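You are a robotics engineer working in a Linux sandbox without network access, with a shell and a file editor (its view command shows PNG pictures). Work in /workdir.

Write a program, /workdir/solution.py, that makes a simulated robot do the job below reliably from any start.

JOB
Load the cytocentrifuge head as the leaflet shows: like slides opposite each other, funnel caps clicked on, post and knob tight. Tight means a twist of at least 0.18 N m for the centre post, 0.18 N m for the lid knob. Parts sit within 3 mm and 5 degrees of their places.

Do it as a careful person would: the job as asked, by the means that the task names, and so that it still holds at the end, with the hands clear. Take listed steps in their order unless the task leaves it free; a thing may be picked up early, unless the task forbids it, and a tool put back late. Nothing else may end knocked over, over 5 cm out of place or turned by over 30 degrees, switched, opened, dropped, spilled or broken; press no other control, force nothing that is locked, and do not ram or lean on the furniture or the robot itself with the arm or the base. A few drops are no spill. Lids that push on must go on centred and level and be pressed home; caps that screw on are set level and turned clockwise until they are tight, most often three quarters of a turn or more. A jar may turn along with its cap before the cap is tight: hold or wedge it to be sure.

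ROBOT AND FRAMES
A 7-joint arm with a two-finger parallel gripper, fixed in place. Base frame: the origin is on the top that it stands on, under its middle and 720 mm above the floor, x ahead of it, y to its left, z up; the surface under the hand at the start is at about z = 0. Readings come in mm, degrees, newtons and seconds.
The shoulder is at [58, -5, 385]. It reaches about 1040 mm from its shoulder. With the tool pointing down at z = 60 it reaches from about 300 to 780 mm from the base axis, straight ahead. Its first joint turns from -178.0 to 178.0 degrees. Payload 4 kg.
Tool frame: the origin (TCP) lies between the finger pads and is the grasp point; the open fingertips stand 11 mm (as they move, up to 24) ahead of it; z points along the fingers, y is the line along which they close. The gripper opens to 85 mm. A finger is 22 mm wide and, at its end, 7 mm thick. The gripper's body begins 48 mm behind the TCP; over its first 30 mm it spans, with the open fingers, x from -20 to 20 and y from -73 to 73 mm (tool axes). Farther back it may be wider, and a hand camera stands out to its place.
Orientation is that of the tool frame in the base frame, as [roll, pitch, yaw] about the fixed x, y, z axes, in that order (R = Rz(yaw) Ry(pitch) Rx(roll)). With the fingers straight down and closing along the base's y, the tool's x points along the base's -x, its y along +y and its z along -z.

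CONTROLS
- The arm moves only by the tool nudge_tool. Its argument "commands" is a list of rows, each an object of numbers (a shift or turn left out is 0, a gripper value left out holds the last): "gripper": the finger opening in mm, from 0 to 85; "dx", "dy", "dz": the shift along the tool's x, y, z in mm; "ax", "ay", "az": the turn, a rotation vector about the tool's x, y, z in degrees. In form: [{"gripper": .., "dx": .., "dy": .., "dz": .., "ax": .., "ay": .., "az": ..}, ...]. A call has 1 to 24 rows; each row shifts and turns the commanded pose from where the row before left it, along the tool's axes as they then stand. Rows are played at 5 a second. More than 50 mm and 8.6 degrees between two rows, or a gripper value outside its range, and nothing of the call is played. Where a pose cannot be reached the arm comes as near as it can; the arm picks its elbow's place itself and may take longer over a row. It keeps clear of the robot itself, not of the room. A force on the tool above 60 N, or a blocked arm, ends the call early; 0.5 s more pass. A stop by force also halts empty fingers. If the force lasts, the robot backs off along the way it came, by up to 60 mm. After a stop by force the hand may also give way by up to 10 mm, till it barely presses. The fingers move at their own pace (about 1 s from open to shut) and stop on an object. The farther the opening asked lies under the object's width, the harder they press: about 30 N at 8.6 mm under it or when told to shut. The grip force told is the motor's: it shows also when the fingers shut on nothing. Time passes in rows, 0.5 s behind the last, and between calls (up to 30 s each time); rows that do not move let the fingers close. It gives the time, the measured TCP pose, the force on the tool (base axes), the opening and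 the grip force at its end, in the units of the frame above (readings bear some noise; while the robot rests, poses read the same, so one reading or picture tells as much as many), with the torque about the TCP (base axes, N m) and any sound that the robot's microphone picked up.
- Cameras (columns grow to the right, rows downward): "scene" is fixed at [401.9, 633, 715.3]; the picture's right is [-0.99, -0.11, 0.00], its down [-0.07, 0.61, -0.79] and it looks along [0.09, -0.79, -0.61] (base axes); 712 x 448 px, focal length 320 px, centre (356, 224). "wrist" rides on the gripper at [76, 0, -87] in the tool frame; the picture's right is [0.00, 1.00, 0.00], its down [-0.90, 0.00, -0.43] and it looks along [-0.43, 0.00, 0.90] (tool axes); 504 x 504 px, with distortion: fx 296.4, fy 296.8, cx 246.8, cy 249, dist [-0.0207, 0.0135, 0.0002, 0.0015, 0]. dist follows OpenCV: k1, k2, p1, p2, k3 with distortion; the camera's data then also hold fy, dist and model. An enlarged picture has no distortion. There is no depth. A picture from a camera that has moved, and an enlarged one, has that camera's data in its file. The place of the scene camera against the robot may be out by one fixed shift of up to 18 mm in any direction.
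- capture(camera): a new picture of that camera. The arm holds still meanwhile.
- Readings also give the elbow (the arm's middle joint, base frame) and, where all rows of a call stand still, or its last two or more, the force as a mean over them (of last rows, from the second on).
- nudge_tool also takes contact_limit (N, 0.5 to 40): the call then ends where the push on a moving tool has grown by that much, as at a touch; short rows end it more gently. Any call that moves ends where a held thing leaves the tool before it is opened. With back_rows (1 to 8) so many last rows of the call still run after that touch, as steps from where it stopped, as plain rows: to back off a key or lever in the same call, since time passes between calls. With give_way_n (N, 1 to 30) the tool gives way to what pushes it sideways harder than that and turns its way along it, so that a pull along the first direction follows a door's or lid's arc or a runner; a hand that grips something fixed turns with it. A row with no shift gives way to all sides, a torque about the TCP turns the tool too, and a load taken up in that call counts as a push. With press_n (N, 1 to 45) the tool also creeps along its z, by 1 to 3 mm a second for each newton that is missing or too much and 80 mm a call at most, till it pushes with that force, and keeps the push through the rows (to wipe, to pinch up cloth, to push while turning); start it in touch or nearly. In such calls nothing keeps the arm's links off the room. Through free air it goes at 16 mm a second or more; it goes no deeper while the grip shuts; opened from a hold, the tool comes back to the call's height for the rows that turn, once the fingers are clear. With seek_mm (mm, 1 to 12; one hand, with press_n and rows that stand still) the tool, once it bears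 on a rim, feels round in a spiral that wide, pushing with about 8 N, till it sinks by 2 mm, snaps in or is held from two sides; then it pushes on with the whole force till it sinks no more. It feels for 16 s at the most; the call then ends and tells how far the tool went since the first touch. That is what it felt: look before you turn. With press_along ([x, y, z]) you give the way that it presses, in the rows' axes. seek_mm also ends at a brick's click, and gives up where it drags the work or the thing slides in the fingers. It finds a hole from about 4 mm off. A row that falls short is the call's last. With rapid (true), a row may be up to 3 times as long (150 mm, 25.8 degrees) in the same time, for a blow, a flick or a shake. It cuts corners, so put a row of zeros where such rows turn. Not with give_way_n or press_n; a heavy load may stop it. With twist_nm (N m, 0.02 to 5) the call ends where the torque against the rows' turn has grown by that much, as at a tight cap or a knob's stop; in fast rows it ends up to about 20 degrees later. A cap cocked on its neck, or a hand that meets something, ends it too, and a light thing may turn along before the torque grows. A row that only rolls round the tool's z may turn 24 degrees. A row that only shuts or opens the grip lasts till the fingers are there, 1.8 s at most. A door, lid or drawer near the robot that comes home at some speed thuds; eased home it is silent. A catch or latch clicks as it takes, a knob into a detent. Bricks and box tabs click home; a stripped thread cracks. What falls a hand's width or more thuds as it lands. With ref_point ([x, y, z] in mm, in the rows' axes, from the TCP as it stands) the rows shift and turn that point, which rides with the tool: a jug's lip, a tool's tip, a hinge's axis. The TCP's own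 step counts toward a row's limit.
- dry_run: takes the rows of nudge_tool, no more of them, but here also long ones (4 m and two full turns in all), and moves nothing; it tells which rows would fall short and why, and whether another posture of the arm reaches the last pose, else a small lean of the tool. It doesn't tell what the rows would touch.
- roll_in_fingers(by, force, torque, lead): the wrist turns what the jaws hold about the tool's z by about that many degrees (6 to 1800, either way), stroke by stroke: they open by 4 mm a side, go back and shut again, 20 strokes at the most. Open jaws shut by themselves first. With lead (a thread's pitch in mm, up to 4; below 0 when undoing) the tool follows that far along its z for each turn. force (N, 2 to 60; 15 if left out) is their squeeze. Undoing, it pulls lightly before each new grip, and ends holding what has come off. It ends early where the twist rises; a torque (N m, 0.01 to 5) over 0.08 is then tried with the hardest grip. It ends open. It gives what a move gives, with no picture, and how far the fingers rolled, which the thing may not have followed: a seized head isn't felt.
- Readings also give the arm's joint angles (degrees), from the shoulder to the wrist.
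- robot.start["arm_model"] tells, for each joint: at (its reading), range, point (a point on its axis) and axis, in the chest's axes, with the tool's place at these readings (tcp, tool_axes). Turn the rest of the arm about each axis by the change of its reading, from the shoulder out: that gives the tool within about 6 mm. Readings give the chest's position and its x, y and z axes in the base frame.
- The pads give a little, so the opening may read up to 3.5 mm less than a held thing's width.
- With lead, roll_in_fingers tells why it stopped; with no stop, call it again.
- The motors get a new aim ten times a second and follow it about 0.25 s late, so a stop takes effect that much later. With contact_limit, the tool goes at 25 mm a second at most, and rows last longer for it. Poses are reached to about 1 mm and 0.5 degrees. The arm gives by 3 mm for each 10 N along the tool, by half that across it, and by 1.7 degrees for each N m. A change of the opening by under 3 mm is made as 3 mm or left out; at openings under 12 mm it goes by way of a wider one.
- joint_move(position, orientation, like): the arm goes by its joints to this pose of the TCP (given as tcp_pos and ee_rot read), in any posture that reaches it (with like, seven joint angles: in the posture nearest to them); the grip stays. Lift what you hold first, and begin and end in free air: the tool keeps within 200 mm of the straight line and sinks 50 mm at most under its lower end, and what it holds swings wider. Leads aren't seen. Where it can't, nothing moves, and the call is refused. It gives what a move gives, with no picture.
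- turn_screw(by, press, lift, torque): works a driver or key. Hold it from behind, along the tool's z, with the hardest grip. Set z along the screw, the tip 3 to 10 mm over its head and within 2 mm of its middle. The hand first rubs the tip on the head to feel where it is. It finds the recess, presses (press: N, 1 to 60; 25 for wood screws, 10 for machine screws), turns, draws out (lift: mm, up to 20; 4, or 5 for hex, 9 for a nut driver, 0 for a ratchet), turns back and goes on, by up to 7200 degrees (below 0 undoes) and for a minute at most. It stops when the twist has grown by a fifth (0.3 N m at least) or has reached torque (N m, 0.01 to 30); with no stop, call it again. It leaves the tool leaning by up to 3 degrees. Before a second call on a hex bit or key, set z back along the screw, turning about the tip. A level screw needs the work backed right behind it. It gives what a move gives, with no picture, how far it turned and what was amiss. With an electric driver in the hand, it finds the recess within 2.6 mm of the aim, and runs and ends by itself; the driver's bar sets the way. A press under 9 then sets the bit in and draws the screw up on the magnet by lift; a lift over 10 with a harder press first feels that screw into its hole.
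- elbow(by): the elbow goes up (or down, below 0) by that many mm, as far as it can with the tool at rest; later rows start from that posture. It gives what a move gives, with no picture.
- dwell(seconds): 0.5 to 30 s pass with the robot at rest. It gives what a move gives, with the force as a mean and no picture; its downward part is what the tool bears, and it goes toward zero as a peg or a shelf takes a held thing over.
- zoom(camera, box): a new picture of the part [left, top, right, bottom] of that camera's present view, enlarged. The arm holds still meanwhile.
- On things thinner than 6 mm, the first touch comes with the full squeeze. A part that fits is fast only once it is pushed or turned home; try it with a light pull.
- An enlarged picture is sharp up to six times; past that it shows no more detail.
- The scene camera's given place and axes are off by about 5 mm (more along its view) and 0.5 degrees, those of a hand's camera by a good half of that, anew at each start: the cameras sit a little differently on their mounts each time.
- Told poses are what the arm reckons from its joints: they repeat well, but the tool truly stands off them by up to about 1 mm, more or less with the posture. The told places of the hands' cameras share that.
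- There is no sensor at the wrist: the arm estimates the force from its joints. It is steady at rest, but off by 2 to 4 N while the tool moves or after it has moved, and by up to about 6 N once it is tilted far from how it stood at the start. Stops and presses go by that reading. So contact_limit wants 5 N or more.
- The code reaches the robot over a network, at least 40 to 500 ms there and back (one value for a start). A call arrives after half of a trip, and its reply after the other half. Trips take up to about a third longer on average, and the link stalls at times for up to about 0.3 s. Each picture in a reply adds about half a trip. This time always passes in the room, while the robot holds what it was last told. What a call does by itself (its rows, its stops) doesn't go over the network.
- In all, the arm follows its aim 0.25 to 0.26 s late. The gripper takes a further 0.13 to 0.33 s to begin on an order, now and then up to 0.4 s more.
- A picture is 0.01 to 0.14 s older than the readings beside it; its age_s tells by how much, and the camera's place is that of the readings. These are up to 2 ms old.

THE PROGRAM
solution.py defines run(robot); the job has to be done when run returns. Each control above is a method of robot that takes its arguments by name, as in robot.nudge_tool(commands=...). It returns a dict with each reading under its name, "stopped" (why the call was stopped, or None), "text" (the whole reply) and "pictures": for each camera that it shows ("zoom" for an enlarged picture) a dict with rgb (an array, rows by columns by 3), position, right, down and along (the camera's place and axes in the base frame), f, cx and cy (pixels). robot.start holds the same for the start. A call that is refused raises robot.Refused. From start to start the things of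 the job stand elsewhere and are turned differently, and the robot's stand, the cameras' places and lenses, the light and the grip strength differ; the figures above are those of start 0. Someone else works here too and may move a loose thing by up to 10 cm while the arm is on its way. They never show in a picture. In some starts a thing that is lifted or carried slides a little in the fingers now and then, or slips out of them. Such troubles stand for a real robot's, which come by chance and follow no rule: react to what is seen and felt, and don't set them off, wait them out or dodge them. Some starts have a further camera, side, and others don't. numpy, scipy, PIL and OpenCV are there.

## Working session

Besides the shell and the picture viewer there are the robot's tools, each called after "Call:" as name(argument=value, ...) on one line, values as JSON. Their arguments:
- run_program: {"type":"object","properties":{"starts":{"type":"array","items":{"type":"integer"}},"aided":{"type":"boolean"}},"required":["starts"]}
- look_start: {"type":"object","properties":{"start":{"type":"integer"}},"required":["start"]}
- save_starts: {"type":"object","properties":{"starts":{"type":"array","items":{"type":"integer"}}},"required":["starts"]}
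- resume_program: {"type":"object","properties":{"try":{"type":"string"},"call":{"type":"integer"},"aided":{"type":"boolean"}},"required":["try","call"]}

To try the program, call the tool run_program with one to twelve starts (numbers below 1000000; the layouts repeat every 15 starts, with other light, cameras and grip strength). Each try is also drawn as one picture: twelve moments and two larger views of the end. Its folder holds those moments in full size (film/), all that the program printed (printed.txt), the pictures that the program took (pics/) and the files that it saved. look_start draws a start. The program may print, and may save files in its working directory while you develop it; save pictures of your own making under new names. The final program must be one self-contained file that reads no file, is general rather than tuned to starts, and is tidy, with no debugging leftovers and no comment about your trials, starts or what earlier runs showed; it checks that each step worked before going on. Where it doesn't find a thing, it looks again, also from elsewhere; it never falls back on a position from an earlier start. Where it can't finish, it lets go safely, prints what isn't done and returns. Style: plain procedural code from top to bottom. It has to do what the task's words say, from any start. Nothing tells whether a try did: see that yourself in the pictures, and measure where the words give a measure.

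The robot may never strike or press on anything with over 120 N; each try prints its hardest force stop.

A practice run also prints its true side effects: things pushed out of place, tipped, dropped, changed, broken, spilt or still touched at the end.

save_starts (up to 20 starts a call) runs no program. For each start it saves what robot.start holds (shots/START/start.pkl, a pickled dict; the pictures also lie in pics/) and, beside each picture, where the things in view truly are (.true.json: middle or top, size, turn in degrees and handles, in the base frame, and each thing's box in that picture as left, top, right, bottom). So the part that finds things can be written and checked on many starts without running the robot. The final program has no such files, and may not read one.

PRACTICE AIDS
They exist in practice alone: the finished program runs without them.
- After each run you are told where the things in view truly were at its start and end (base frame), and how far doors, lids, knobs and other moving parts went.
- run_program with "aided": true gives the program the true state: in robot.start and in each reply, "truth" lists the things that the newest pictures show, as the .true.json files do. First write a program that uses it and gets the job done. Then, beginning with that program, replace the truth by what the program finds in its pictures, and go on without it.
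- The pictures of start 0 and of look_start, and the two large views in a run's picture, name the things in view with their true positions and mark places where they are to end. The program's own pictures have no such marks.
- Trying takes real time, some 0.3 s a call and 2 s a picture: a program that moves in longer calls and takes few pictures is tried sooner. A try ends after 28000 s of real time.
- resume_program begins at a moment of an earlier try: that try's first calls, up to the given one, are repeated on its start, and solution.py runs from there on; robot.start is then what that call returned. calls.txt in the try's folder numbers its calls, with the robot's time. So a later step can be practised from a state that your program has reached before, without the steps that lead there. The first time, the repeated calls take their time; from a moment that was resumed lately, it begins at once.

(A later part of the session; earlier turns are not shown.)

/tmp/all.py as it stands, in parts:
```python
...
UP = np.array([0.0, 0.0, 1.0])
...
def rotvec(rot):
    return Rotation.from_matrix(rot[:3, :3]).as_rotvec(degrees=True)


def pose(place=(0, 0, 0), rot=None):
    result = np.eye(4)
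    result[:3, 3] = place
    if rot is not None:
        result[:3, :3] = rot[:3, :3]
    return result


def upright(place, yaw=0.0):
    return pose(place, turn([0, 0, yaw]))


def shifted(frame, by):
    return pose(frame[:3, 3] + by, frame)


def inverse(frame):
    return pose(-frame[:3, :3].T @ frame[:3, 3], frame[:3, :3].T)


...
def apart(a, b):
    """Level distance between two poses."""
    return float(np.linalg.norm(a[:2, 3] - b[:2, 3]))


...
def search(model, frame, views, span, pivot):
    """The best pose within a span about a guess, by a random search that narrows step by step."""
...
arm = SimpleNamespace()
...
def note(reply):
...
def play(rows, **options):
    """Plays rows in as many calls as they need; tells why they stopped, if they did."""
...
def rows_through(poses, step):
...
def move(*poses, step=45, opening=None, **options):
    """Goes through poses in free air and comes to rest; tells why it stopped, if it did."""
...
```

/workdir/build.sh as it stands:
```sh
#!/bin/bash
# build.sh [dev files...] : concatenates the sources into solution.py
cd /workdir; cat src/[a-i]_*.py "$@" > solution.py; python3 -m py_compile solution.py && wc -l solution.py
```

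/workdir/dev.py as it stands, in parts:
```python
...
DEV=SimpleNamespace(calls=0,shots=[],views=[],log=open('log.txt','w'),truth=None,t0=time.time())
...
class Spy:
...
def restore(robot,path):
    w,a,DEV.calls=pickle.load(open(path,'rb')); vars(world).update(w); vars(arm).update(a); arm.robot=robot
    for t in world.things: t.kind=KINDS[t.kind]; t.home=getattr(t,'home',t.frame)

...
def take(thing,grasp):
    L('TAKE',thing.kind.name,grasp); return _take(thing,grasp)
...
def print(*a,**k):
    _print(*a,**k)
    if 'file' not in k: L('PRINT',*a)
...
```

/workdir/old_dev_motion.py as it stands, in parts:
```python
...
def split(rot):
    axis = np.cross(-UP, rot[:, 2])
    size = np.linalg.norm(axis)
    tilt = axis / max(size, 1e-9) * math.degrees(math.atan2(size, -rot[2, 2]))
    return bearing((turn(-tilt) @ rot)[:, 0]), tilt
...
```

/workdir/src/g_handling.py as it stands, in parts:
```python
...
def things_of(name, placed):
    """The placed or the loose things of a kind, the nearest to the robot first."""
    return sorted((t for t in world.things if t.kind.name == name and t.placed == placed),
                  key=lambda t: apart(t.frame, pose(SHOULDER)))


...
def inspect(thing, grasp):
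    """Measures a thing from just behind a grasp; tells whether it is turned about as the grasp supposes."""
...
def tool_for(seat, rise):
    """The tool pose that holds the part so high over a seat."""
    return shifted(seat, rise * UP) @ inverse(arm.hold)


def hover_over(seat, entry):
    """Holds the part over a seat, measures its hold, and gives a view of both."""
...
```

View /workdir/v/a.png

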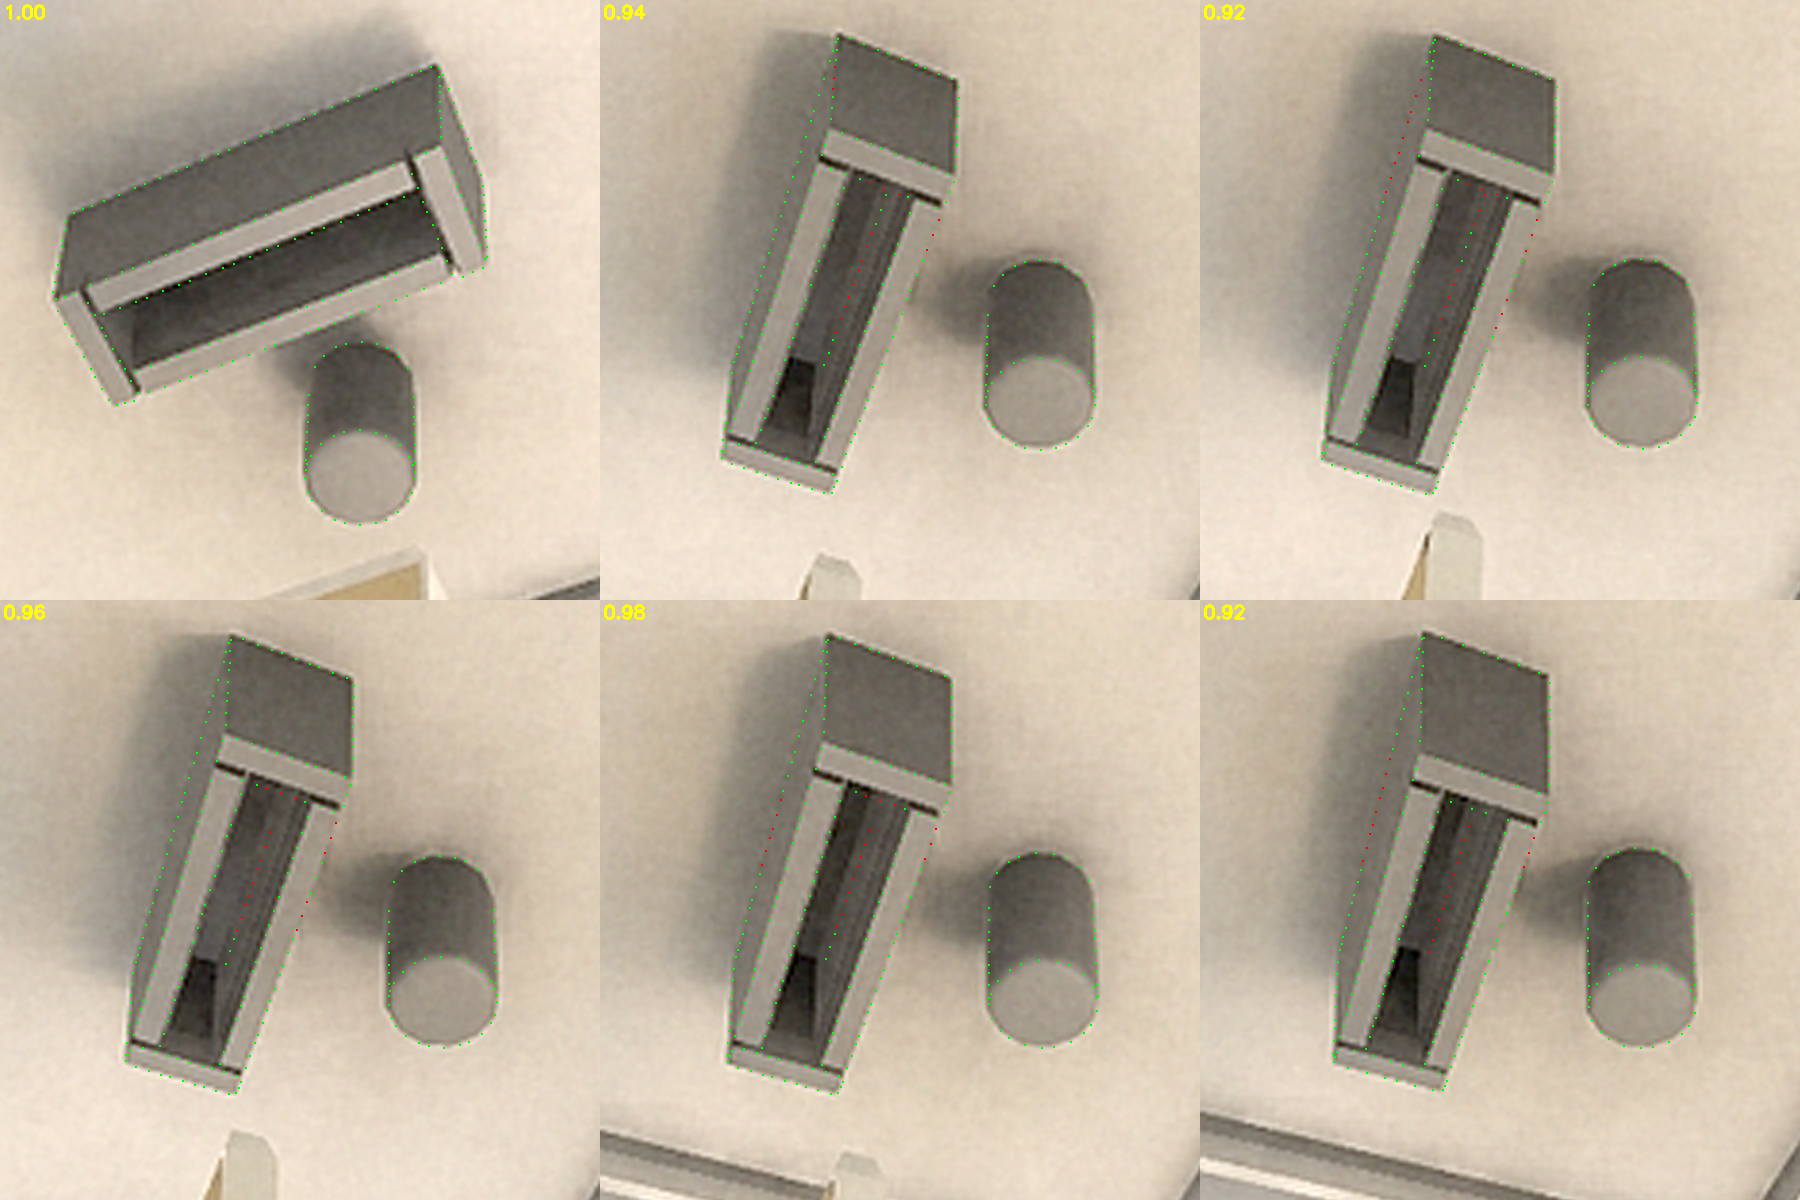

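```bash
cd /workdir && cat > t28.py <<'E'
import re,glob,sys,numpy as np
np.set_printoptions(precision=1,suppress=True,linewidth=200)
vec=lambda s: np.array([float(x) for x in s.split()])
for f in sorted(glob.glob(f'runs/{sys.argv[1]}_start*/log.txt')):
    L=open(f).read().split('\n'); print(f)
    for i,l in enumerate(L):
        if 'TAKE' in l: grasp=re.sub('np.float64','',l.split('TAKE')[1])
        if 'LOWERED '+sys.argv[2] in l:
            j=i-1; P=[]
            while 'nudge' in L[j]:
                v=re.findall(r'\[([^\]]*)\]',L[j]); P.append((vec(v[0]),vec(v[1]),'contact' in L[j],vec(v[2]))); j-=1
            k=j
            while 'FIT' in L[k] and 'measure_hold' not in L[k]: k-=1
            yaw=float(re.search(r' y(-?[\d.]+)',L[k]).group(1)); R=np.array([[np.cos(np.radians(yaw)),np.sin(np.radians(yaw))],[-np.sin(np.radians(yaw)),np.cos(np.radians(yaw))]])
            e=vec(re.findall(r'\[([^\]]*)\]',l)[0]); P=P[::-1]
            print(grasp.ljust(28),' '.join(('|' if c else '')+'%+.1f,%+.1f'%tuple(e[:2]+R@(p[:2]-P[-1][0][:2]))+('(%.0f)'%F[2] if c else '') for p,F,c,J in P),'z',e[2],'J6',P[-1][3][5])
E
python3 t28.py 025 funnel
```

```text
runs/025_start30/log.txt
 funnel ((67.5), -22, 0)     -0.1,-0.6 -0.0,-0.5 -0.2,+0.4 |+0.1,+0.1(1) |+0.1,+0.1(1) |+0.5,+0.7(0) z -0.1 J6 75.0
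 funnel ((67.5), -6, 0)      +0.5,+0.4 -0.7,+0.3 -0.7,+0.3 |-0.0,+0.3(1) |-0.0,-0.1(2) |-0.6,+0.2(3) z 0.1 J6 41.0
 funnel ((112.5), 0, 0)      +0.8,+0.9 +0.8,+0.8 |+0.0,-0.0(2) |+0.1,+0.1(1) |+0.4,+0.2(2) z 0.5 J6 34.0
 funnel ((22.5), -28, 3)     +0.1,-0.2 |-0.2,-0.5(9) z -0.2 J6 17.0
 funnel ((112.5), 0, 0)      -0.0,+0.1 |+0.2,+0.1(1) |+0.0,-0.3(1) |-0.4,-0.1(3) z 0.2 J6 43.0
runs/025_start31/log.txt
 funnel ((67.5), -16, 0)     -0.3,+0.4 |+0.1,+0.7(-2) |+0.2,+0.8(-2) |+0.6,+0.3(0) z 0.1 J6 65.0
 funnel ((67.5), -4, 0)      -0.4,-0.4 |-0.4,+0.1(0) |-0.1,+0.0(-1) |+0.2,+0.0(1) z 0.2 J6 49.0
 funnel ((67.5), -28, 0)     +0.9,-0.8 +0.8,-0.9 |+0.0,-1.8(8) z -0.5 J6 37.0
 funnel ((67.5), -4, 0)      +0.6,+0.9 +0.2,+0.6 |-0.0,+0.9(0) |-0.2,+0.8(-0) |-0.6,-0.1(-1) z 0.3 J6 31.0
 funnel ((22.5), -36, 3)     +0.3,-0.1 |-0.4,-0.4(3) z -0.5 J6 12.0
 funnel ((67.5), -4, 0)      -1.0,+0.6 -0.8,+0.5 -0.5,-0.3 |-0.3,-0.1(-2) |-0.9,-0.3(-2) |-0.9,-0.1(-1) z 0.7 J6 30.0
runs/025_start32/log.txt
 funnel ((67.5), -22, 0)     -0.0,+0.4 |-0.2,+0.1(-0) |-0.1,+0.3(0) |+0.7,+0.7(1) z -0.2 J6 68.0
 funnel ((67.5), -10, 0)     -0.1,-0.3 |-0.0,-0.2(0) |-0.1,-0.1(0) |-0.4,+0.0(1) z -0.3 J6 52.0
 funnel ((112.5), 0, 0)      +0.4,+0.6 |+0.4,+0.3(1) |+0.5,-0.2(1) |-0.4,+0.1(0) z 0.4 J6 32.0
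 funnel ((22.5), -30, 3)     -0.4,+0.8 |-0.4,-0.4(0) z 0.0 J6 14.0
 funnel ((112.5), 0, 0)      +0.6,+0.3 |+0.4,+0.4(0) |+0.7,-0.2(0) |+0.3,-0.1(1) z -0.2 J6 30.0
runs/025_start33/log.txt
 funnel ((67.5), -14, 0)     -0.5,+0.5 |-0.1,+0.2(-1) |-0.3,-0.0(-1) |+0.3,+0.3(1) z -0.9 J6 68.0
 funnel ((67.5), -2, 0)      +0.0,+0.8 -0.4,-0.7 -0.4,-0.1 |+0.4,+0.3(1) |+0.1,+0.4(-0) |-0.2,+1.0(1) z -1.2 J6 48.0
 funnel ((67.5), -28, 0)     +0.1,-0.4 |+0.4,-0.4(4) z -1.0 J6 40.0
 funnel ((67.5), -2, 0)      -0.1,+0.2 |+0.2,-0.1(1) |+0.0,-0.3(1) |+0.3,-0.7(2) z -0.5 J6 33.0
 funnel ((22.5), -34, 3)     -0.1,+0.1 -0.9,-1.1 -0.2,-0.6 |-1.1,-1.3(0) z 11.1 J6 9.0
 funnel ((22.5), -34, 3)     -0.9,-0.0 |-1.4,-1.3(1) z 11.3 J6 3.0
 funnel ((22.5), -34, 3)     -0.9,-0.3 |-1.8,-0.8(0) z 10.8 J6 -3.0
 funnel ((22.5), -34, 3)     +0.6,+0.1 |+0.1,-0.8(3) z 10.5 J6 22.0
 funnel ((22.5), -34, 3)     +0.1,-0.8 |-1.0,-1.2(1) z 11.0 J6 14.0
 funnel ((22.5), -34, 3)     -0.2,+0.3 |-1.2,-0.7(3) z -0.2 J6 5.0
 funnel ((22.5), -34, 3)     -0.9,-0.1 |-1.9,-1.6(1) z 10.7 J6 9.0
 funnel ((22.5), -34, 3)     -0.7,+0.7 -0.7,+0.7 -0.8,-0.2 |-6.1,-3.1(1) z 9.3 J6 3.0
 funnel ((22.5), -34, 3)     +0.5,+0.1 |+0.1,-0.7(2) z 11.6 J6 1.0
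 funnel ((22.5), -34, 3)     -0.7,+0.9 |-1.8,+0.3(8) z -1.8 J6 26.0
 funnel ((22.5), -34, 3)     -0.9,+0.5 -0.9,+0.4 |-1.6,-0.8(1) z 11.1 J6 8.0
 funnel ((22.5), -34, 3)     -0.5,+0.0 |-3.5,-2.6(0) z 10.7 J6 3.0
 funnel ((22.5), -34, 3)     +0.2,+0.3 |-0.8,-0.6(1) z 11.4 J6 3.0
 funnel ((22.5), -34, 3)     +0.3,-0.2 +0.3,-0.1 |-1.5,-0.2(7) z -0.9 J6 27.0
 funnel ((22.5), -34, 3)     -1.3,+0.3 -1.3,+0.2 |-4.7,-3.1(1) z 10.0 J6 8.0
 funnel ((22.5), -34, 3)     -0.8,-0.3 |-2.1,-1.5(2) z 10.9 J6 -2.0
 funnel ((22.5), -34, 3)     -0.4,-0.6 |-4.1,-3.0(0) z 10.4 J6 -8.0
 funnel ((22.5), -34, 3)     -0.2,+1.2 -0.2,+1.3 -0.2,+1.3 |-1.2,+0.2(1) z 11.2 J6 7.0
 funnel ((22.5), -34, 3)     -0.4,+1.3 -1.1,-0.3 -1.1,-0.4 |-1.9,-1.4(1) z 10.8 J6 9.0
 funnel ((22.5), -34, 3)     -1.3,-1.2 -1.6,-0.7 |-5.3,-3.3(1) z 10.2 J6 2.0
runs/025_start35/log.txt
 funnel ((67.5), -20, 0)     -0.6,-0.3 |-0.5,-0.0(0) |-0.4,+0.5(1) |-0.3,+0.6(1) z 0.6 J6 68.0
 funnel ((67.5), -4, 0)      +0.1,-0.3 |-0.7,+0.2(-0) |-0.7,+0.2(0) |-1.0,+0.1(0) z 0.3 J6 44.0
 funnel ((112.5), 0, 0)      +0.4,+0.6 |+0.3,+0.1(1) |+0.3,-0.1(0) |-0.5,+0.0(1) z 0.2 J6 36.0
 funnel ((22.5), -26, 3)     -0.8,+0.1 |-1.4,-0.1(0) z -0.4 J6 16.0
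 funnel ((112.5), 0, 0)      -0.5,+0.3 |-0.1,+0.0(0) |-0.8,+0.0(1) |+0.1,-0.2(1) z 0.6 J6 32.0
runs/025_start37/log.txt
 funnel ((67.5), -16, 0)     -0.4,+0.2 |-0.1,+0.4(-2) |+0.1,+0.4(-3) |+0.3,+0.3(-2) z 0.5 J6 66.0
 funnel ((67.5), -2, 0)      +0.8,-0.1 -0.3,-0.6 -0.2,-0.4 |-0.4,-0.5(-2) |-0.2,-0.4(-1) |+0.4,+0.4(0) z 0.3 J6 46.0
 funnel ((67.5), -34, 0)     +0.1,+0.2 -0.6,+0.0 |-1.6,-1.1(2) z 11.6 J6 37.0
 funnel ((67.5), -34, 0)     +0.2,-0.1 |-0.4,-0.6(2) z -0.3 J6 32.0
 funnel ((67.5), -2, 0)      -0.4,+0.2 |-0.1,+0.1(-1) |+0.1,+0.1(-1) |+0.0,-0.4(0) z 0.2 J6 30.0
 funnel ((22.5), -36, 3)     -0.4,+0.5 |-0.6,-0.2(7) z -0.4 J6 0.0
 funnel ((67.5), -2, 0)      -0.3,-0.1 |-0.5,-0.0(-2) |-0.5,-0.5(0) |-0.3,-0.4(-1) z 0.7 J6 36.0
runs/025_start39/log.txt
 funnel ((67.5), -16, 0)     +0.4,+0.1 |-0.0,+0.1(1) |+0.3,+0.4(1) |+0.4,+0.2(3) z 0.3 J6 54.0
 funnel ((112.5), -2, 0)     -0.6,+0.1 -0.5,+0.2 +0.3,+0.2 |+0.4,-0.1(3) z 43.7 J6 45.0
 funnel ((112.5), -2, 0)     +0.6,+0.2 |+0.3,-0.4(1) |+0.1,-0.5(2) |+0.5,+0.3(0) z 0.3 J6 40.0
 funnel ((112.5), 0, 0)      -0.0,+0.3 |-0.3,+0.6(1) |-0.3,+0.4(2) |-0.5,+0.3(1) z -0.1 J6 34.0
 funnel ((67.5), -36, 0)     +0.1,-0.2 |-0.5,-0.4(1) z -0.3 J6 40.0
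 funnel ((112.5), 0, 0)      -0.0,+0.9 +0.3,-0.1 |+0.5,+0.8(1) |-0.1,+0.3(1) |-0.1,-0.1(1) z 0.3 J6 27.0
runs/025_start41/log.txt
 funnel ((67.5), -18, 0)     -0.1,-0.8 -0.0,+0.4 -0.3,-0.7 |-0.0,-0.4(2) |+0.2,-0.4(1) |-0.1,-0.5(2) z 0.3 J6 71.0
 funnel ((67.5), -4, 0)      +0.3,+1.0 +0.3,+1.1 -0.7,-0.4 |-0.8,+0.2(2) |-0.7,+0.4(1) |-0.6,+0.0(2) z 0.3 J6 49.0
 funnel ((67.5), -36, 3)     -0.5,+0.6 -0.7,+0.4 +0.3,-0.7 |+0.0,-1.2(7) z -0.8 J6 38.0
 funnel ((67.5), -4, 0)      -0.6,-0.5 -0.4,-0.5 -0.4,-0.5 |+0.3,+0.4(2) |+0.3,+0.1(1) |+0.4,-0.1(1) z 0.3 J6 30.0
 funnel ((22.5), -40, 3)     -0.9,+0.4 -0.5,-0.3 |-1.4,-1.3(2) z 0.4 J6 -8.0
 funnel ((67.5), -4, 0)      -0.0,-0.3 |+0.1,-0.2(2) |-0.2,-0.2(1) |-0.3,-0.6(1) z 0.6 J6 34.0
runs/025_start43/log.txt
 funnel ((67.5), -24, 0)     +0.7,-1.1 -0.3,-0.2 |+0.2,+0.0(1) |-0.0,+0.3(1) |+0.3,-0.2(3) z 0.0 J6 75.0
 funnel ((67.5), -12, 0)     +0.4,+0.6 |+0.4,+0.6(3) |+0.4,+0.4(3) |+0.3,+0.8(2) z -0.0 J6 55.0
 funnel ((112.5), 0, 0)      -0.1,+0.3 +0.0,-1.4 +0.2,+0.2 |-0.7,-0.0(1) |-0.3,-0.2(2) |-0.1,-0.3(2) z 0.1 J6 36.0
 funnel ((22.5), -32, 3)     -0.4,+0.4 |-1.5,-1.0(8) z -0.7 J6 11.0
 funnel ((112.5), 0, 0)      +0.3,+0.6 |+0.6,+0.3(0) |+0.5,+0.3(0) |+1.0,+0.6(0) z 0.3 J6 32.0
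runs/025_start44/log.txt
 funnel ((67.5), -24, 0)     -0.2,+0.2 |-0.3,+0.7(0) |-0.2,+0.6(0) |+0.0,+0.7(-2) z -0.3 J6 76.0
 funnel ((67.5), -10, 0)     +0.1,-0.0 |-0.0,+0.3(1) |-0.1,+0.2(-1) |-0.8,+0.2(-0) z -0.0 J6 52.0
 funnel ((112.5), 0, 0)      +0.3,+0.3 |+0.2,-0.3(-1) |+0.1,-0.4(-1) |-0.1,-0.3(2) z 0.2 J6 37.0
 funnel ((22.5), -32, 3)     +0.2,+0.3 |-0.2,-0.4(2) z 0.1 J6 11.0
 funnel ((112.5), 0, 0)      +0.5,-0.2 |+0.5,+0.1(-1) |+0.6,-0.2(-0) |-0.3,+0.0(-0) z 0.7 J6 31.0
```

```bash
cd /workdir && cat t16.py; nproc; free -g | head -2
```

```text
import subprocess; subprocess.run('cat src/[a-h]_*.py > /tmp/all.py',shell=True)
exec(open('/tmp/all.py').read())
import json,glob,sys,time
N={'rotor bowl':'bowl','carrier plate':'plate','slide clip':'clip','cell slide':'slide','sample funnel':'funnel','rotor lid':'lid'}
def T(k,f): return SimpleNamespace(kind=KINDS[k],frame=f,home=f,placed=False,hue=None)
def setup(n,push=0):
    tr=json.load(open(glob.glob(f'shots/{n}/pics/*scene.true.json')[0]))['things']
    W=[T(N[t['name']],upright((*t['centre'][:2],0 if t['name']=='rotor bowl' else 4),t['yaw'])@pose((0,14.3*(t['name']=='sample funnel'),0))) for t in tr if t['name'] in N]
    of=lambda k:[t for t in W if t.kind.name==k]
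    if not of('lid') or len(of('funnel'))<4: return None
    L=of('lid')[0].frame
    W+=[T('cap',L@pose((157,v,0))) for v in (-99,-42,14,70)]
    for t in W:
        if t.kind.name in('cap','lid','funnel'): t.frame=t.home=shifted(t.frame,push*heading(azimuth(L)+10))
    B=of('bowl')[0]; B.placed=True; H=B.frame@pose((0,0,12))
    W=[t for t in W if t.kind.name not in('plate','clip','slide')]
    for k,f in [('plate',H),('post',H@pose((0,0,24.5)))]+[('clip',H@s) for s in POCKETS]+[('slide',H@s@pose((0,4,6))) for s in POCKETS]:
        t=T(k,f); t.placed=True; W.append(t)
    world.things=W; world.bowl=B; return True
if __name__=='__main__':
  for n in range(15):
   for push in map(float,sys.argv[1:] or [0]):
    if not setup(n,push): print(n,'missing'); continue
    out=[]; places=[(c,pose((0,-2,6))) for c in things_of('clip',True)]
    while places:
        t,ch=next_part('funnel',None,places); r=apart(t.frame,pose(SHOULDER))
        if ch:
            out.append('r%d%s'%(r,"(%g,%g,%g)"%ch[0])); t.frame=ch[1][0].frame@ch[1][1]; t.placed=True; places=[p for p in places if p is not ch[1]]
        else:
            for home in sorted([o.home for o in things_of('funnel',True)],key=lambda h:apart(h,pose(SHOULDER))):
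                c=plan(t,[(SimpleNamespace(frame=home),np.eye(4))])
                if c and apart(home,t.frame)>30: out.append('via r%d%s'%(r,"(%g,%g,%g)"%c[0])); t.frame=home; break
            else: out.append('r%d NONE'%r); break
    print(n,push,' '.join(out),flush=True)
2
               total        used        free      shared  buff/cache   available
Mem:               3           0           3           0           0           3
```

```bash
cd /workdir && sed 's/^if __name__==.__main__.:/EASY_LEAN=54\nif 1:/' t16.py > t16b.py && (OMP_NUM_THREADS=1 python3 t16.py 0 > o1.txt & OMP_NUM_THREADS=1 python3 t16b.py 0 > o2.txt; wait); cat o1.txt o2.txt
```

```text
0 0.0 r795(67.5,-22,0) r734(67.5,-6,0) r675(112.5,0,0) via r857(22.5,-28,3) r675(112.5,0,0)
1 0.0 r776(67.5,-16,0) r724(67.5,-4,0) via r830(67.5,-28,0) r724(67.5,-4,0) via r887(22.5,-36,3) r724(67.5,-4,0)
2 0.0 r805(67.5,-22,0) r749(67.5,-10,0) r695(112.5,0,0) via r864(22.5,-30,3) r695(112.5,0,0)
3 0.0 r767(67.5,-14,0) r713(67.5,-2,0) via r825(67.5,-28,0) r713(67.5,-2,0) via r883(22.5,-34,3) r713(67.5,-2,0)
4 0.0 r456(112.5,0,0) r447(67.5,0,0) r442(112.5,0,0) r439(67.5,0,0)
5 0.0 r788(67.5,-20,0) r728(67.5,-6,0) r669(112.5,0,0) via r850(22.5,-28,3) r669(112.5,0,0)
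6 0.0 r806(67.5,-22,0) r748(67.5,-10,0) r693(112.5,0,0) via r865(22.5,-30,3) r693(112.5,0,0)
7 0.0 r774(67.5,-16,0) r714(67.5,-2,0) via r836(67.5,-34,0) r714(67.5,-2,0) via r898(22.5,-36,3) r714(67.5,-2,0)
8 0.0 r806(67.5,-24,0) r747(67.5,-10,0) r689(112.5,0,0) via r866(22.5,-30,3) r689(112.5,0,0)
9 0.0 r775(67.5,-16,0) r712(112.5,0,0) r653(112.5,0,0) via r838(67.5,-36,0) r653(112.5,0,0)
10 0.0 r757(67.5,-12,0) r700(112.5,0,0) via r817(67.5,-26,0) r700(112.5,0,0) via r877(22.5,-32,3) r700(112.5,0,0)
11 0.0 r785(67.5,-18,0) r725(67.5,-4,0) via r846(67.5,-36,0) r725(67.5,-4,0) via r909(22.5,-40,3) r725(67.5,-4,0)
12 0.0 r809(67.5,-24,0) r754(67.5,-10,0) r702(112.5,0,0) via r867(22.5,-32,3) r702(112.5,0,0)
13 0.0 r813(67.5,-24,0) r756(67.5,-12,0) r703(112.5,0,0) via r871(22.5,-32,3) r703(112.5,0,0)
14 0.0 r809(67.5,-24,0) r751(67.5,-10,0) r696(112.5,0,0) via r868(22.5,-30,3) r696(112.5,0,0)
0 0.0 r795(67.5,-22,0) r734(67.5,-6,0) r675(112.5,0,0) via r857(22.5,-28,3) r675(112.5,0,0)
1 0.0 r776(67.5,-16,0) r724(67.5,-4,0) via r830(67.5,-28,0) r724(67.5,-4,0) via r887(22.5,-36,3) r724(67.5,-4,0)
2 0.0 r805(67.5,-22,0) r749(67.5,-10,0) r695(112.5,0,0) via r864(22.5,-30,3) r695(112.5,0,0)
3 0.0 r767(67.5,-14,0) r713(67.5,-2,0) via r825(67.5,-28,0) r713(67.5,-2,0) via r883(22.5,-34,3) r713(67.5,-2,0)
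4 0.0 r456(112.5,0,0) r447(67.5,0,0) r442(112.5,0,0) r439(67.5,0,0)
5 0.0 r788(67.5,-20,0) r728(67.5,-6,0) r669(112.5,0,0) via r850(22.5,-28,3) r669(112.5,0,0)
6 0.0 r806(67.5,-22,0) r748(67.5,-10,0) r693(112.5,0,0) via r865(22.5,-30,3) r693(112.5,0,0)
7 0.0 r774(67.5,-16,0) r714(67.5,-2,0) via r836(67.5,-34,0) r714(67.5,-2,0) via r898(22.5,-36,3) r714(67.5,-2,0)
8 0.0 r806(67.5,-24,0) r747(67.5,-10,0) r689(112.5,0,0) via r866(22.5,-30,3) r689(112.5,0,0)
9 0.0 r775(67.5,-16,0) r712(112.5,0,0) r653(112.5,0,0) via r838(67.5,-36,0) r653(112.5,0,0)
10 0.0 r757(67.5,-12,0) r700(112.5,0,0) via r817(67.5,-26,0) r700(112.5,0,0) via r877(22.5,-32,3) r700(112.5,0,0)
11 0.0 r785(67.5,-18,0) r725(67.5,-4,0) via r846(67.5,-36,0) r725(67.5,-4,0) via r909(22.5,-40,3) r725(67.5,-4,0)
12 0.0 r809(67.5,-24,0) r754(67.5,-10,0) r702(112.5,0,0) via r867(22.5,-32,3) r702(112.5,0,0)
13 0.0 r813(67.5,-24,0) r756(67.5,-12,0) r703(112.5,0,0) via r871(22.5,-32,3) r703(112.5,0,0)
14 0.0 r809(67.5,-24,0) r751(67.5,-10,0) r696(112.5,0,0) via r868(22.5,-30,3) r696(112.5,0,0)
```

```bash
cd /workdir && cat exp4.py; sed -n 295,300p runs/025_start33/calls.txt | cut -c1-200; cat edit.py
```

```text
# ======== experiment
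import pickle
np.set_printoptions(precision=1,suppress=True,linewidth=200)
def shot(robot,tag):
    pic=robot.start['pictures'].get('scene') or robot.capture(camera='scene')['pictures']['scene']
    cam=camera_pose(pic); q=apply(inverse(cam),(571,-102,75)); u=q[:2]/q[2]*pic['f']+(pic['cx'],pic['cy'])
    rep=robot.zoom(camera='scene',box=[int(u[0]-30),int(u[1]-30),int(u[0]+30),int(u[1]+30)]); p=rep['pictures']['zoom']
    cv2.imwrite(f'x_{tag}.png',np.array(p['rgb'],np.uint8)[:,:,::-1])
    rep=robot.zoom(camera='wrist',box=[150,40,370,260]); p=rep['pictures']['zoom']
    cv2.imwrite(f'w_{tag}.png',np.array(p['rgb'],np.uint8)[:,:,::-1]); pickle.dump(p,open(f'w_{tag}.pkl','wb'))
    tr=rep.get('truth'); tr=tr['things'] if isinstance(tr,dict) else tr
    for t in tr or []:
        if np.hypot(t.get('centre',[0,0])[0]-565,t.get('centre',[0,0])[1]+97)<30: print(tag,{k:v for k,v in t.items() if k!='box'})
def run(robot):
    arm.robot, arm.part, arm.hold, arm.heard = robot, None, None, ""
    note(robot.start); arm.aim=arm.tool
    shot(robot,'0')
    rep=robot.nudge_tool(commands=rows_through([shifted(arm.aim,-6*UP)],1.5)+[{'dz':0.}]*2); print(rep['tcp_pos'],rep['ft_force']); shot(robot,'1')
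295 784.3 s nudge_tool
296 785.9 s nudge_tool
297 786.2 s zoom
298 790.7 s nudge_tool
299 791.0 s zoom
300 795.1 s nudge_tool
def sub(path,a,b):
    s=open(path).read(); assert s.count(a)==1,(path,a,s.count(a)); open(path,'w').write(s.replace(a,b))
```

```bash
cd /workdir && cat > exp5.py <<'E'

# ======== experiment
def setup(robot):
    restore(robot,'/workdir/runs/025_start33/state_slides.pkl'); arm.heard=''; DEV.calls=297
    note(robot.start); arm.aim,arm.aim_known=arm.tool,False
    F=things_of('funnel',False); C=things_of('clip',True)
    for f,p in zip(F[:3],((629.4,63.9),(631.6,-34.2),(530.3,61.4))):
        c=min(C,key=lambda c:apart(c.frame,pose((*p,0)))); f.home=f.frame; f.frame=c.frame@pose((0,-2,6)); f.placed=True
    F[0].home=upright((772.4,-27.6,4),137.9); F[1].home=upright((824.8,-75.4,4),137.9); F[2].home=upright((876.3,-122.9,4),137.8)
    return F
def true_funnel(near):
    tr=DEV.truth; tr=tr['things'] if isinstance(tr,dict) else tr
    ts=[t for t in tr or [] if t['name']=='sample funnel' and np.hypot(t['centre'][0]-near[0,3],t['centre'][1]-near[1,3])<30]
    return {k:v for k,v in ts[0].items() if k not in('box','name')} if ts else None
def err(seat,tag=''):
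    e=inverse(seat)@arm.part.frame; L('   ERR',tag,e[:3,3],rotvec(e),'F',arm.force); return e[:3,3]
def run(robot):
  robot=Spy(robot)
  try:
    F=setup(robot); t=F[3]; g=(22.5,-34,3); inspect(t,g); L('TRUE',true_funnel(t.frame),t.frame[:3,3]); take(t,g)
    seat=F[0].home
    for k in range(3):
        hover_over(seat,13); L('TRUE',true_funnel(t.frame),t.frame[:3,3],rotvec(t.frame))
        goal=tool_for(seat,27); move(goal); err(seat,'fast')
        for j in range(4):
            play(rows_through([shifted(arm.aim,-1.4*(i+1)*UP) for i in range(2)],45)+[{'dz':0.}]*2,contact_limit=9); arm.aim=shifted(arm.aim,-2.8*UP); err(seat,'slow')
        for j in range(4):
            goal=tool_for(seat,16); move(shifted(goal,7*UP),goal,step=1.4); err(seat,'rehearse')
    L('TRUE',true_funnel(t.frame),t.frame[:3,3],rotvec(t.frame))
  except Exception: traceback.print_exc(file=sys.stdout)
E
./build.sh dev.py exp5.py
```

```text
1531 solution.py
```

Call:
resume_program(try="025_start33", call=297, aided=true)

```text
start 33: the program ran to its end; ended at 878 s after 39 calls; force stops 0; side effects: cy funnel0 is still touched; picture: runs/026_start33/film.png
truly, at the start (base frame, mm): rotor bowl middle [581.0, 14.0, 26.0], turned 136.0 degrees; carrier plate middle [353.0, 131.0, 16.0], turned 131.0 degrees; slide clip middle [535.0, 212.0, 33.0], turned 131.0 degrees; cell slide middle [488.0, 171.0, 42.0], turned 131.0 degrees; sample funnel middle [937.0, -159.0, 37.0], turned 137.0 degrees; slide clip middle [489.0, 264.0, 33.0], turned 131.0 degrees; cell slide middle [396.0, 276.0, 42.0], turned 131.0 degrees; sample funnel middle [886.0, -112.0, 37.0], turned 137.0 degrees; slide clip middle [442.0, 317.0, 33.0], turned 131.0 degrees; cell slide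 middle [442.0, 223.0, 42.0], turned 131.0 degrees; sample funnel middle [834.0, -65.0, 37.0], turned 137.0 degrees; slide clip middle [396.0, 369.0, 33.0], turned 131.0 degrees; cell slide middle [349.0, 328.0, 42.0], turned 131.0 degrees; sample funnel middle [783.0, -17.0, 37.0], turned 137.0 degrees; rotor lid middle [765.0, -251.0, 52.0], turned 137.0 degrees; funnel cap middle [718.0, -73.0, 10.0], turned 137.0 degrees
truly, at the end (base frame, mm): rotor bowl middle [581.0, 14.0, 26.0], turned 136.0 degrees; carrier plate middle [581.0, 14.0, 24.0], turned 136.0 degrees; slide clip middle [531.0, 62.0, 47.0], turned 46.0 degrees; cell slide middle [531.0, -39.0, 62.0], turned 137.0 degrees; sample funnel middle [779.0, -15.0, 53.0], turned 138.0 degrees; slide clip middle [532.0, -36.0, 47.0], turned 137.0 degrees; cell slide middle [528.0, 65.0, 62.0], turned 46.0 degrees; sample funnel middle [542.0, 51.0, 57.0], turned 46.0 degrees; slide clip middle [632.0, -35.0, 47.0], turned -134.0 degrees; cell slide middle [633.0, 67.0, 62.0], turned -44.0 degrees; sample funnel middle [619.0, 53.0, 57.0], turned -44.0 degrees; slide clip middle [630.0, 64.0, 47.0], turned -44.0 degrees; cell slide middle [635.0, -37.0, 62.0], turned -134.0 degrees; sample funnel middle [621.0, -24.0, 57.0], turned -134.0 degrees; rotor lid middle [765.0, -251.0, 52.0], turned 137.0 degrees; funnel cap middle [718.0, -73.0, 10.0], turned 137.0 degrees
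```

```bash
cd /workdir && cat runs/026_start33/printed.txt; cut -c1-190 runs/026_start33/log.txt
```

```text
298 nudge_tool 15  t790/1246 [ 907.1 -144.4  131.5] F [ 2.1 -1.2  0.5] Tz 0.05 op 40.3 0.2 J [-10  73  -9  41  26  35 153] 
299   FIT 0 measure_loose funnel 0.92 d [-0.  -0.1  0. ] [0.  0.  0.2] at [ 927.9 -169.8    4. ] y137.8 tilt0.0
299   FIT 1 measure_loose funnel 0.92 d [-6.5 -1.2  0. ] [ 0.   0.  20.2] at [ 927.9 -169.8    4. ] y137.8 tilt0.0
299   FIT 2 measure_loose funnel 0.92 d [ 6.4 -1.2  0. ] [  0.    0.  -19.8] at [ 927.9 -169.8    4. ] y137.8 tilt0.0
299 TRUE {'centre': [937.0, -159.0, 37.0], 'size': [26.0, 32.0, 66.0], 'yaw': 137.0, 'tilt': 0, 'foot_top_z': [4.0, 70.0]} [ 927.9 -169.8    4. ]
299 TAKE funnel (22.5, -34, 3)
300 nudge_tool 5 {'contact_limit': 12} t795/1254 [ 936.8 -153.9   85.5] F [ 0.2 -0.9  1.1] Tz 0.08 op 40.3 0.1 J [ -9  84 -11  22  25  41 158] 
301 nudge_tool 3  t797/1260 [ 936.8 -153.9   85.6] F [ 0.2 -0.9  1.2] Tz 0.07 op 20.5 38.5 J [ -9  84 -11  22  25  41 158] 
302 nudge_tool 4  t798/1263 [ 937.3 -154.3   99.3] F [ 0.6  0.6 -2. ] Tz -0.33 op 20.5 38.9 J [-10  83 -12  22  24  42 158] 
303 nudge_tool 4  t800/1266 [ 937.4 -154.5  120.6] F [-0.3 -0.9 -0.2] Tz 0.03 op 20.5 38.9 J [-10  82 -12  21  24  45 159] 
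304 nudge_tool 19  t804/1278 [780.5 -11.8 138.8] F [ 0.2 -1.1 -0.1] Tz 0.02 op 20.5 39.1 J [ 10  55   9  82  31  14 126] 
305   FIT 3 measure_hold funnel 0.89 d [-1.2 -1.3 -0.8] [ 0.  -0.  -0.2] at [773.2 -27.5  56.4] y137.7 tilt0.1
305   FIT 4 measure_hold funnel 0.97 d [-1.2  0.2 -0. ] [ 0.5  0.9 -0.3] at [774.  -28.4  56.4] y137.4 tilt1.0
305 TRUE {'centre': [781.0, -17.0, 90.0], 'size': [26.0, 32.0, 66.0], 'yaw': 138.0, 'tilt': 1, 'foot_top_z': [57.0, 123.0]} [774.  -28.4  56.4] [ -0.8   1.1 137.4]
306 nudge_tool 3  t807/1284 [779.  -12.7 113.3] F [-0.2 -0.7 -0.2] Tz 0.01 op 20.5 38.5 J [  9  58   9  82  31  11 125] 
306    ERR fast [-0.   0.  26.6] [-0.2 -0.1  0.2] F [-0.2 -0.7 -0.2]
307 nudge_tool 4 {'contact_limit': 9} t808/1288 [778.9 -12.3 110.6] F [ 1.9  0.2 -0.8] Tz -0.03 op 20.5 38.7 J [  9  58   9  82  31  11 125] 
307    ERR slow [ 0.3 -0.2 23.9] [-0.2 -0.1  0.2] F [ 1.9  0.2 -0.8]
308 nudge_tool 4 {'contact_limit': 9} t810/1291 [778.9 -12.3 107.7] F [ 0.1 -0.8  0.5] Tz 0.13 op 20.5 38.3 J [  9  58   9  82  31  10 125] 
308    ERR slow [ 0.3 -0.2 21. ] [-0.2 -0.1  0.2] F [ 0.1 -0.8  0.5]
309 nudge_tool 4 {'contact_limit': 9} t812/1293 [778.7 -12.2 104.9] F [-0.9  0.2  0.6] Tz 0.02 op 20.5 39.0 J [  9  58   9  82  31  10 125] 
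309    ERR slow [ 0.5 -0.1 18.2] [-0.2 -0.1  0.2] F [-0.9  0.2  0.6]
310 nudge_tool 4 {'contact_limit': 9} t813/1296 [778.7 -12.1 101.7] F [0. 0. 1.] Tz 0.05 op 20.5 39.0 J [  9  59  10  82  31  10 124] 
310    ERR slow [ 0.6 -0.2 15. ] [-0.2 -0.1  0.2] F [0. 0. 1.]
311 nudge_tool 13  t816/1301 [778.8 -12.2 101.8] F [-0.5 -1.8  2.2] Tz 0.20 op 20.5 38.9 J [  9  59  10  82  32  10 124] 
311    ERR rehearse [ 0.4 -0.2 15.1] [-0.2 -0.1  0.2] F [-0.5 -1.8  2.2]
312 nudge_tool 13  t820/1306 [779.1 -12.5 102.2] F [ 0.7 -1.6  1.1] Tz 0.17 op 20.5 38.9 J [ 10  59  10  82  32  10 124] 
312    ERR rehearse [-0.3  0.5 15.7] [0.3 0.1 0.2] F [ 0.7 -1.6  1.1]
313 nudge_tool 13  t823/1311 [779.2 -12.4 102.2] F [ 1.4 -0.7  0.9] Tz -0.08 op 20.5 38.7 J [ 10  59  10  82  32  10 124] 
313    ERR rehearse [-0.3  0.4 15.7] [0.3 0.1 0.2] F [ 1.4 -0.7  0.9]
314 nudge_tool 13  t827/1318 [779.4 -12.7 102.3] F [ 0.3 -1.3  2.2] Tz 0.17 op 20.5 38.2 J [  9  59  10  82  32  10 124] 
314    ERR rehearse [-0.2  0.1 15.7] [-0.  -0.1 -0.1] F [ 0.3 -1.3  2.2]
315 nudge_tool 13  t830/1325 [779.8 -12.8 139.6] F [ 1.2 -0.8 -2.1] Tz -0.15 op 20.5 38.4 J [  8  55   6  82  33  15 125] 
316   FIT 5 measure_hold funnel 0.97 d [-0.4  0.3 -0. ] [ 0.  -0.  -0.1] at [773.  -28.4  56.9] y137.7 tilt0.1
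316   FIT 6 measure_hold funnel 0.97 d [-0.  0.  0.] [ 0.  0. -0.] at [773.  -28.4  56.9] y137.7 tilt0.1
316 TRUE {'centre': [780.0, -17.0, 91.0], 'size': [26.0, 32.0, 66.0], 'yaw': 138.0, 'tilt': 1, 'foot_top_z': [58.0, 124.0]} [773.  -28.4  56.9] [  0.1  -0.1 137.7]
317 nudge_tool 3  t832/1331 [779.4 -12.2 113.4] F [ 1.  -1.4 -0.2] Tz -0.06 op 20.5 38.7 J [  9  58   8  82  34  12 123] 
317    ERR fast [-0.3  0.1 26.7] [ 0.1 -0.1 -0.3] F [ 1.  -1.4 -0.2]
318 nudge_tool 4 {'contact_limit': 9} t834/1335 [779.6 -11.8 111.3] F [-0.7 -0.8 -0.5] Tz 0.16 op 20.5 38.9 J [  9  58   8  82  34  12 123] 
318    ERR slow [-0.2 -0.3 24.6] [ 0.1 -0.1 -0.3] F [-0.7 -0.8 -0.5]
319 nudge_tool 4 {'contact_limit': 9} t835/1338 [779.6 -11.9 108.2] F [ 0.  -0.5  1.2] Tz 0.02 op 20.5 38.7 J [  9  58   9  82  34  11 122] 
319    ERR slow [-0.3 -0.2 21.5] [ 0.1 -0.1 -0.3] F [ 0.  -0.5  1.2]
320 nudge_tool 4 {'contact_limit': 9} t837/1341 [779.6 -11.8 105.2] F [1.6 0.5 1.4] Tz -0.03 op 20.5 38.6 J [  9  58   9  82  34  11 122] 
320    ERR slow [-0.2 -0.3 18.5] [ 0.1 -0.1 -0.3] F [1.6 0.5 1.4]
321 nudge_tool 4 {'contact_limit': 9} t839/1344 [779.6 -12.1 102.2] F [ 1.3 -1.5  1.1] Tz 0.17 op 20.5 39.1 J [  9  59   9  82  34  11 122] 
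321    ERR slow [-0.4 -0.2 15.5] [-0.  -0.1 -0.2] F [ 1.3 -1.5  1.1]
322 nudge_tool 13  t842/1352 [778.9 -12.2 102.3] F [ 0.2 -0.4  1.1] Tz -0.02 op 20.5 39.2 J [  9  59   9  82  34  10 122] 
322    ERR rehearse [ 0.1  0.3 15.6] [-0.  -0.1 -0.2] F [ 0.2 -0.4  1.1]
323 nudge_tool 13  t845/1357 [779.2 -12.2 102.1] F [-0.2 -0.5  0.3] Tz 0.04 op 20.5 38.8 J [  9  59   9  82  34  10 122] 
323    ERR rehearse [-0.4  0.  15.4] [-0.  -0.   0.3] F [-0.2 -0.5  0.3]
324 nudge_tool 13  t849/1362 [779.3 -12.2 102.7] F [1.  0.6 1.1] Tz -0.07 op 20.5 38.9 J [  9  59   9  82  34  10 122] 
324    ERR rehearse [-0.5 -0.  16. ] [-0.  -0.   0.3] F [1.  0.6 1.1]
325 nudge_tool 12  t852/1368 [779.4 -11.7 102.2] F [-0.3 -1.5  1.8] Tz 0.08 op 20.5 39.0 J [  9  59   9  82  34  10 121] 
325    ERR rehearse [-0.1 -0.4 15.5] [-0.  -0.  -0.2] F [-0.3 -1.5  1.8]
326 nudge_tool 13  t855/1375 [778.6 -11.3 139.3] F [ 0.  -0.9  0.9] Tz 0.00 op 20.5 38.9 J [  8  55   7  83  34  14 124] 
327   FIT 7 measure_hold funnel 0.97 d [-0.4  0.  -0.2] [0. 0. 0.] at [772.6 -27.4  56.4] y137.7 tilt0.3
327   FIT 8 measure_hold funnel 0.96 d [-0.1 -0.   0.1] [-0.1  0.3 -0. ] at [772.7 -27.4  56.5] y137.7 tilt0.6
327 TRUE {'centre': [779.0, -16.0, 91.0], 'size': [26.0, 32.0, 66.0], 'yaw': 138.0, 'tilt': 1, 'foot_top_z': [57.0, 124.0]} [772.7 -27.4  56.5] [ -0.7  -0.  137.7]
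328 nudge_tool 3  t858/1381 [779.1 -11.2 113.2] F [ 0.3 -1.2 -0.4] Tz 0.03 op 20.5 39.3 J [  8  58   8  82  34  12 122] 
328    ERR fast [ 0.4 -0.4 26.5] [-0.  -0.  -0.2] F [ 0.3 -1.2 -0.4]
329 nudge_tool 4 {'contact_limit': 9} t859/1385 [778.9 -11.2 110.7] F [ 0.9 -0.8  0.7] Tz 0.05 op 20.5 38.7 J [  8  58   8  82  34  12 122] 
329    ERR slow [ 0.5 -0.3 24. ] [-0.  -0.  -0.2] F [ 0.9 -0.8  0.7]
330 nudge_tool 4 {'contact_limit': 9} t861/1387 [779.2 -11.6 108.3] F [ 0.5 -0.7  0.1] Tz 0.01 op 20.5 38.5 J [  9  58   8  82  34  12 122] 
330    ERR slow [ 0.  -0.2 21.6] [-0.  -0.  -0.2] F [ 0.5 -0.7  0.1]
331 nudge_tool 4 {'contact_limit': 9} t862/1391 [779.  -11.6 104.6] F [ 0.8 -0.4  0.9] Tz 0.06 op 20.5 39.0 J [  9  58   8  82  34  11 122] 
331    ERR slow [ 0.2 -0.  17.9] [-0.  -0.  -0.2] F [ 0.8 -0.4  0.9]
332 nudge_tool 4 {'contact_limit': 9} t864/1394 [779.2 -11.7 102.2] F [ 1.3 -1.5  1.4] Tz 0.16 op 20.5 38.5 J [  9  59   8  82  34  11 122] 
332    ERR slow [-0.  -0.1 15.5] [-0.  -0.  -0.2] F [ 1.3 -1.5  1.4]
333 nudge_tool 13  t867/1401 [779.5 -11.5 102.2] F [-0.4  0.5  1.3] Tz 0.02 op 20.5 38.7 J [  9  59   8  82  35  11 122] 
333    ERR rehearse [-0.1 -0.4 15.5] [-0.  -0.  -0.2] F [-0.4  0.5  1.3]
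334 nudge_tool 13  t871/1407 [779.2 -11.4 102. ] F [ 0.1 -1.4  2.1] Tz 0.12 op 20.5 38.8 J [  9  59   9  82  31  10 126] 
334    ERR rehearse [ 0.  -0.4 15.3] [-0.  -0.   0.3] F [ 0.1 -1.4  2.1]
335 nudge_tool 13  t874/1414 [779.4 -11.4 102.1] F [ 0.2 -1.5  1. ] Tz 0.18 op 20.5 38.5 J [  9  59   9  82  31  10 125] 
335    ERR rehearse [-0.1 -0.5 15.4] [-0.  -0.   0.3] F [ 0.2 -1.5  1. ]
336 nudge_tool 13  t878/1421 [779.2 -11.1 101.4] F [ 0.8  0.  -0.1] Tz -0.03 op 20.5 39.0 J [ 10  59  10  82  31  11 125] 
336    ERR rehearse [ 0.4 -0.5 14.7] [-0.  -0.  -0.2] F [ 0.8  0.  -0.1]
336 TRUE {'centre': [779.0, -15.0, 53.0], 'size': [26.0, 32.0, 66.0], 'yaw': 138.0, 'tilt': 1, 'foot_top_z': [19.0, 86.0]} [772.5 -26.9  18.7] [  0.   -0.  137.7]
```

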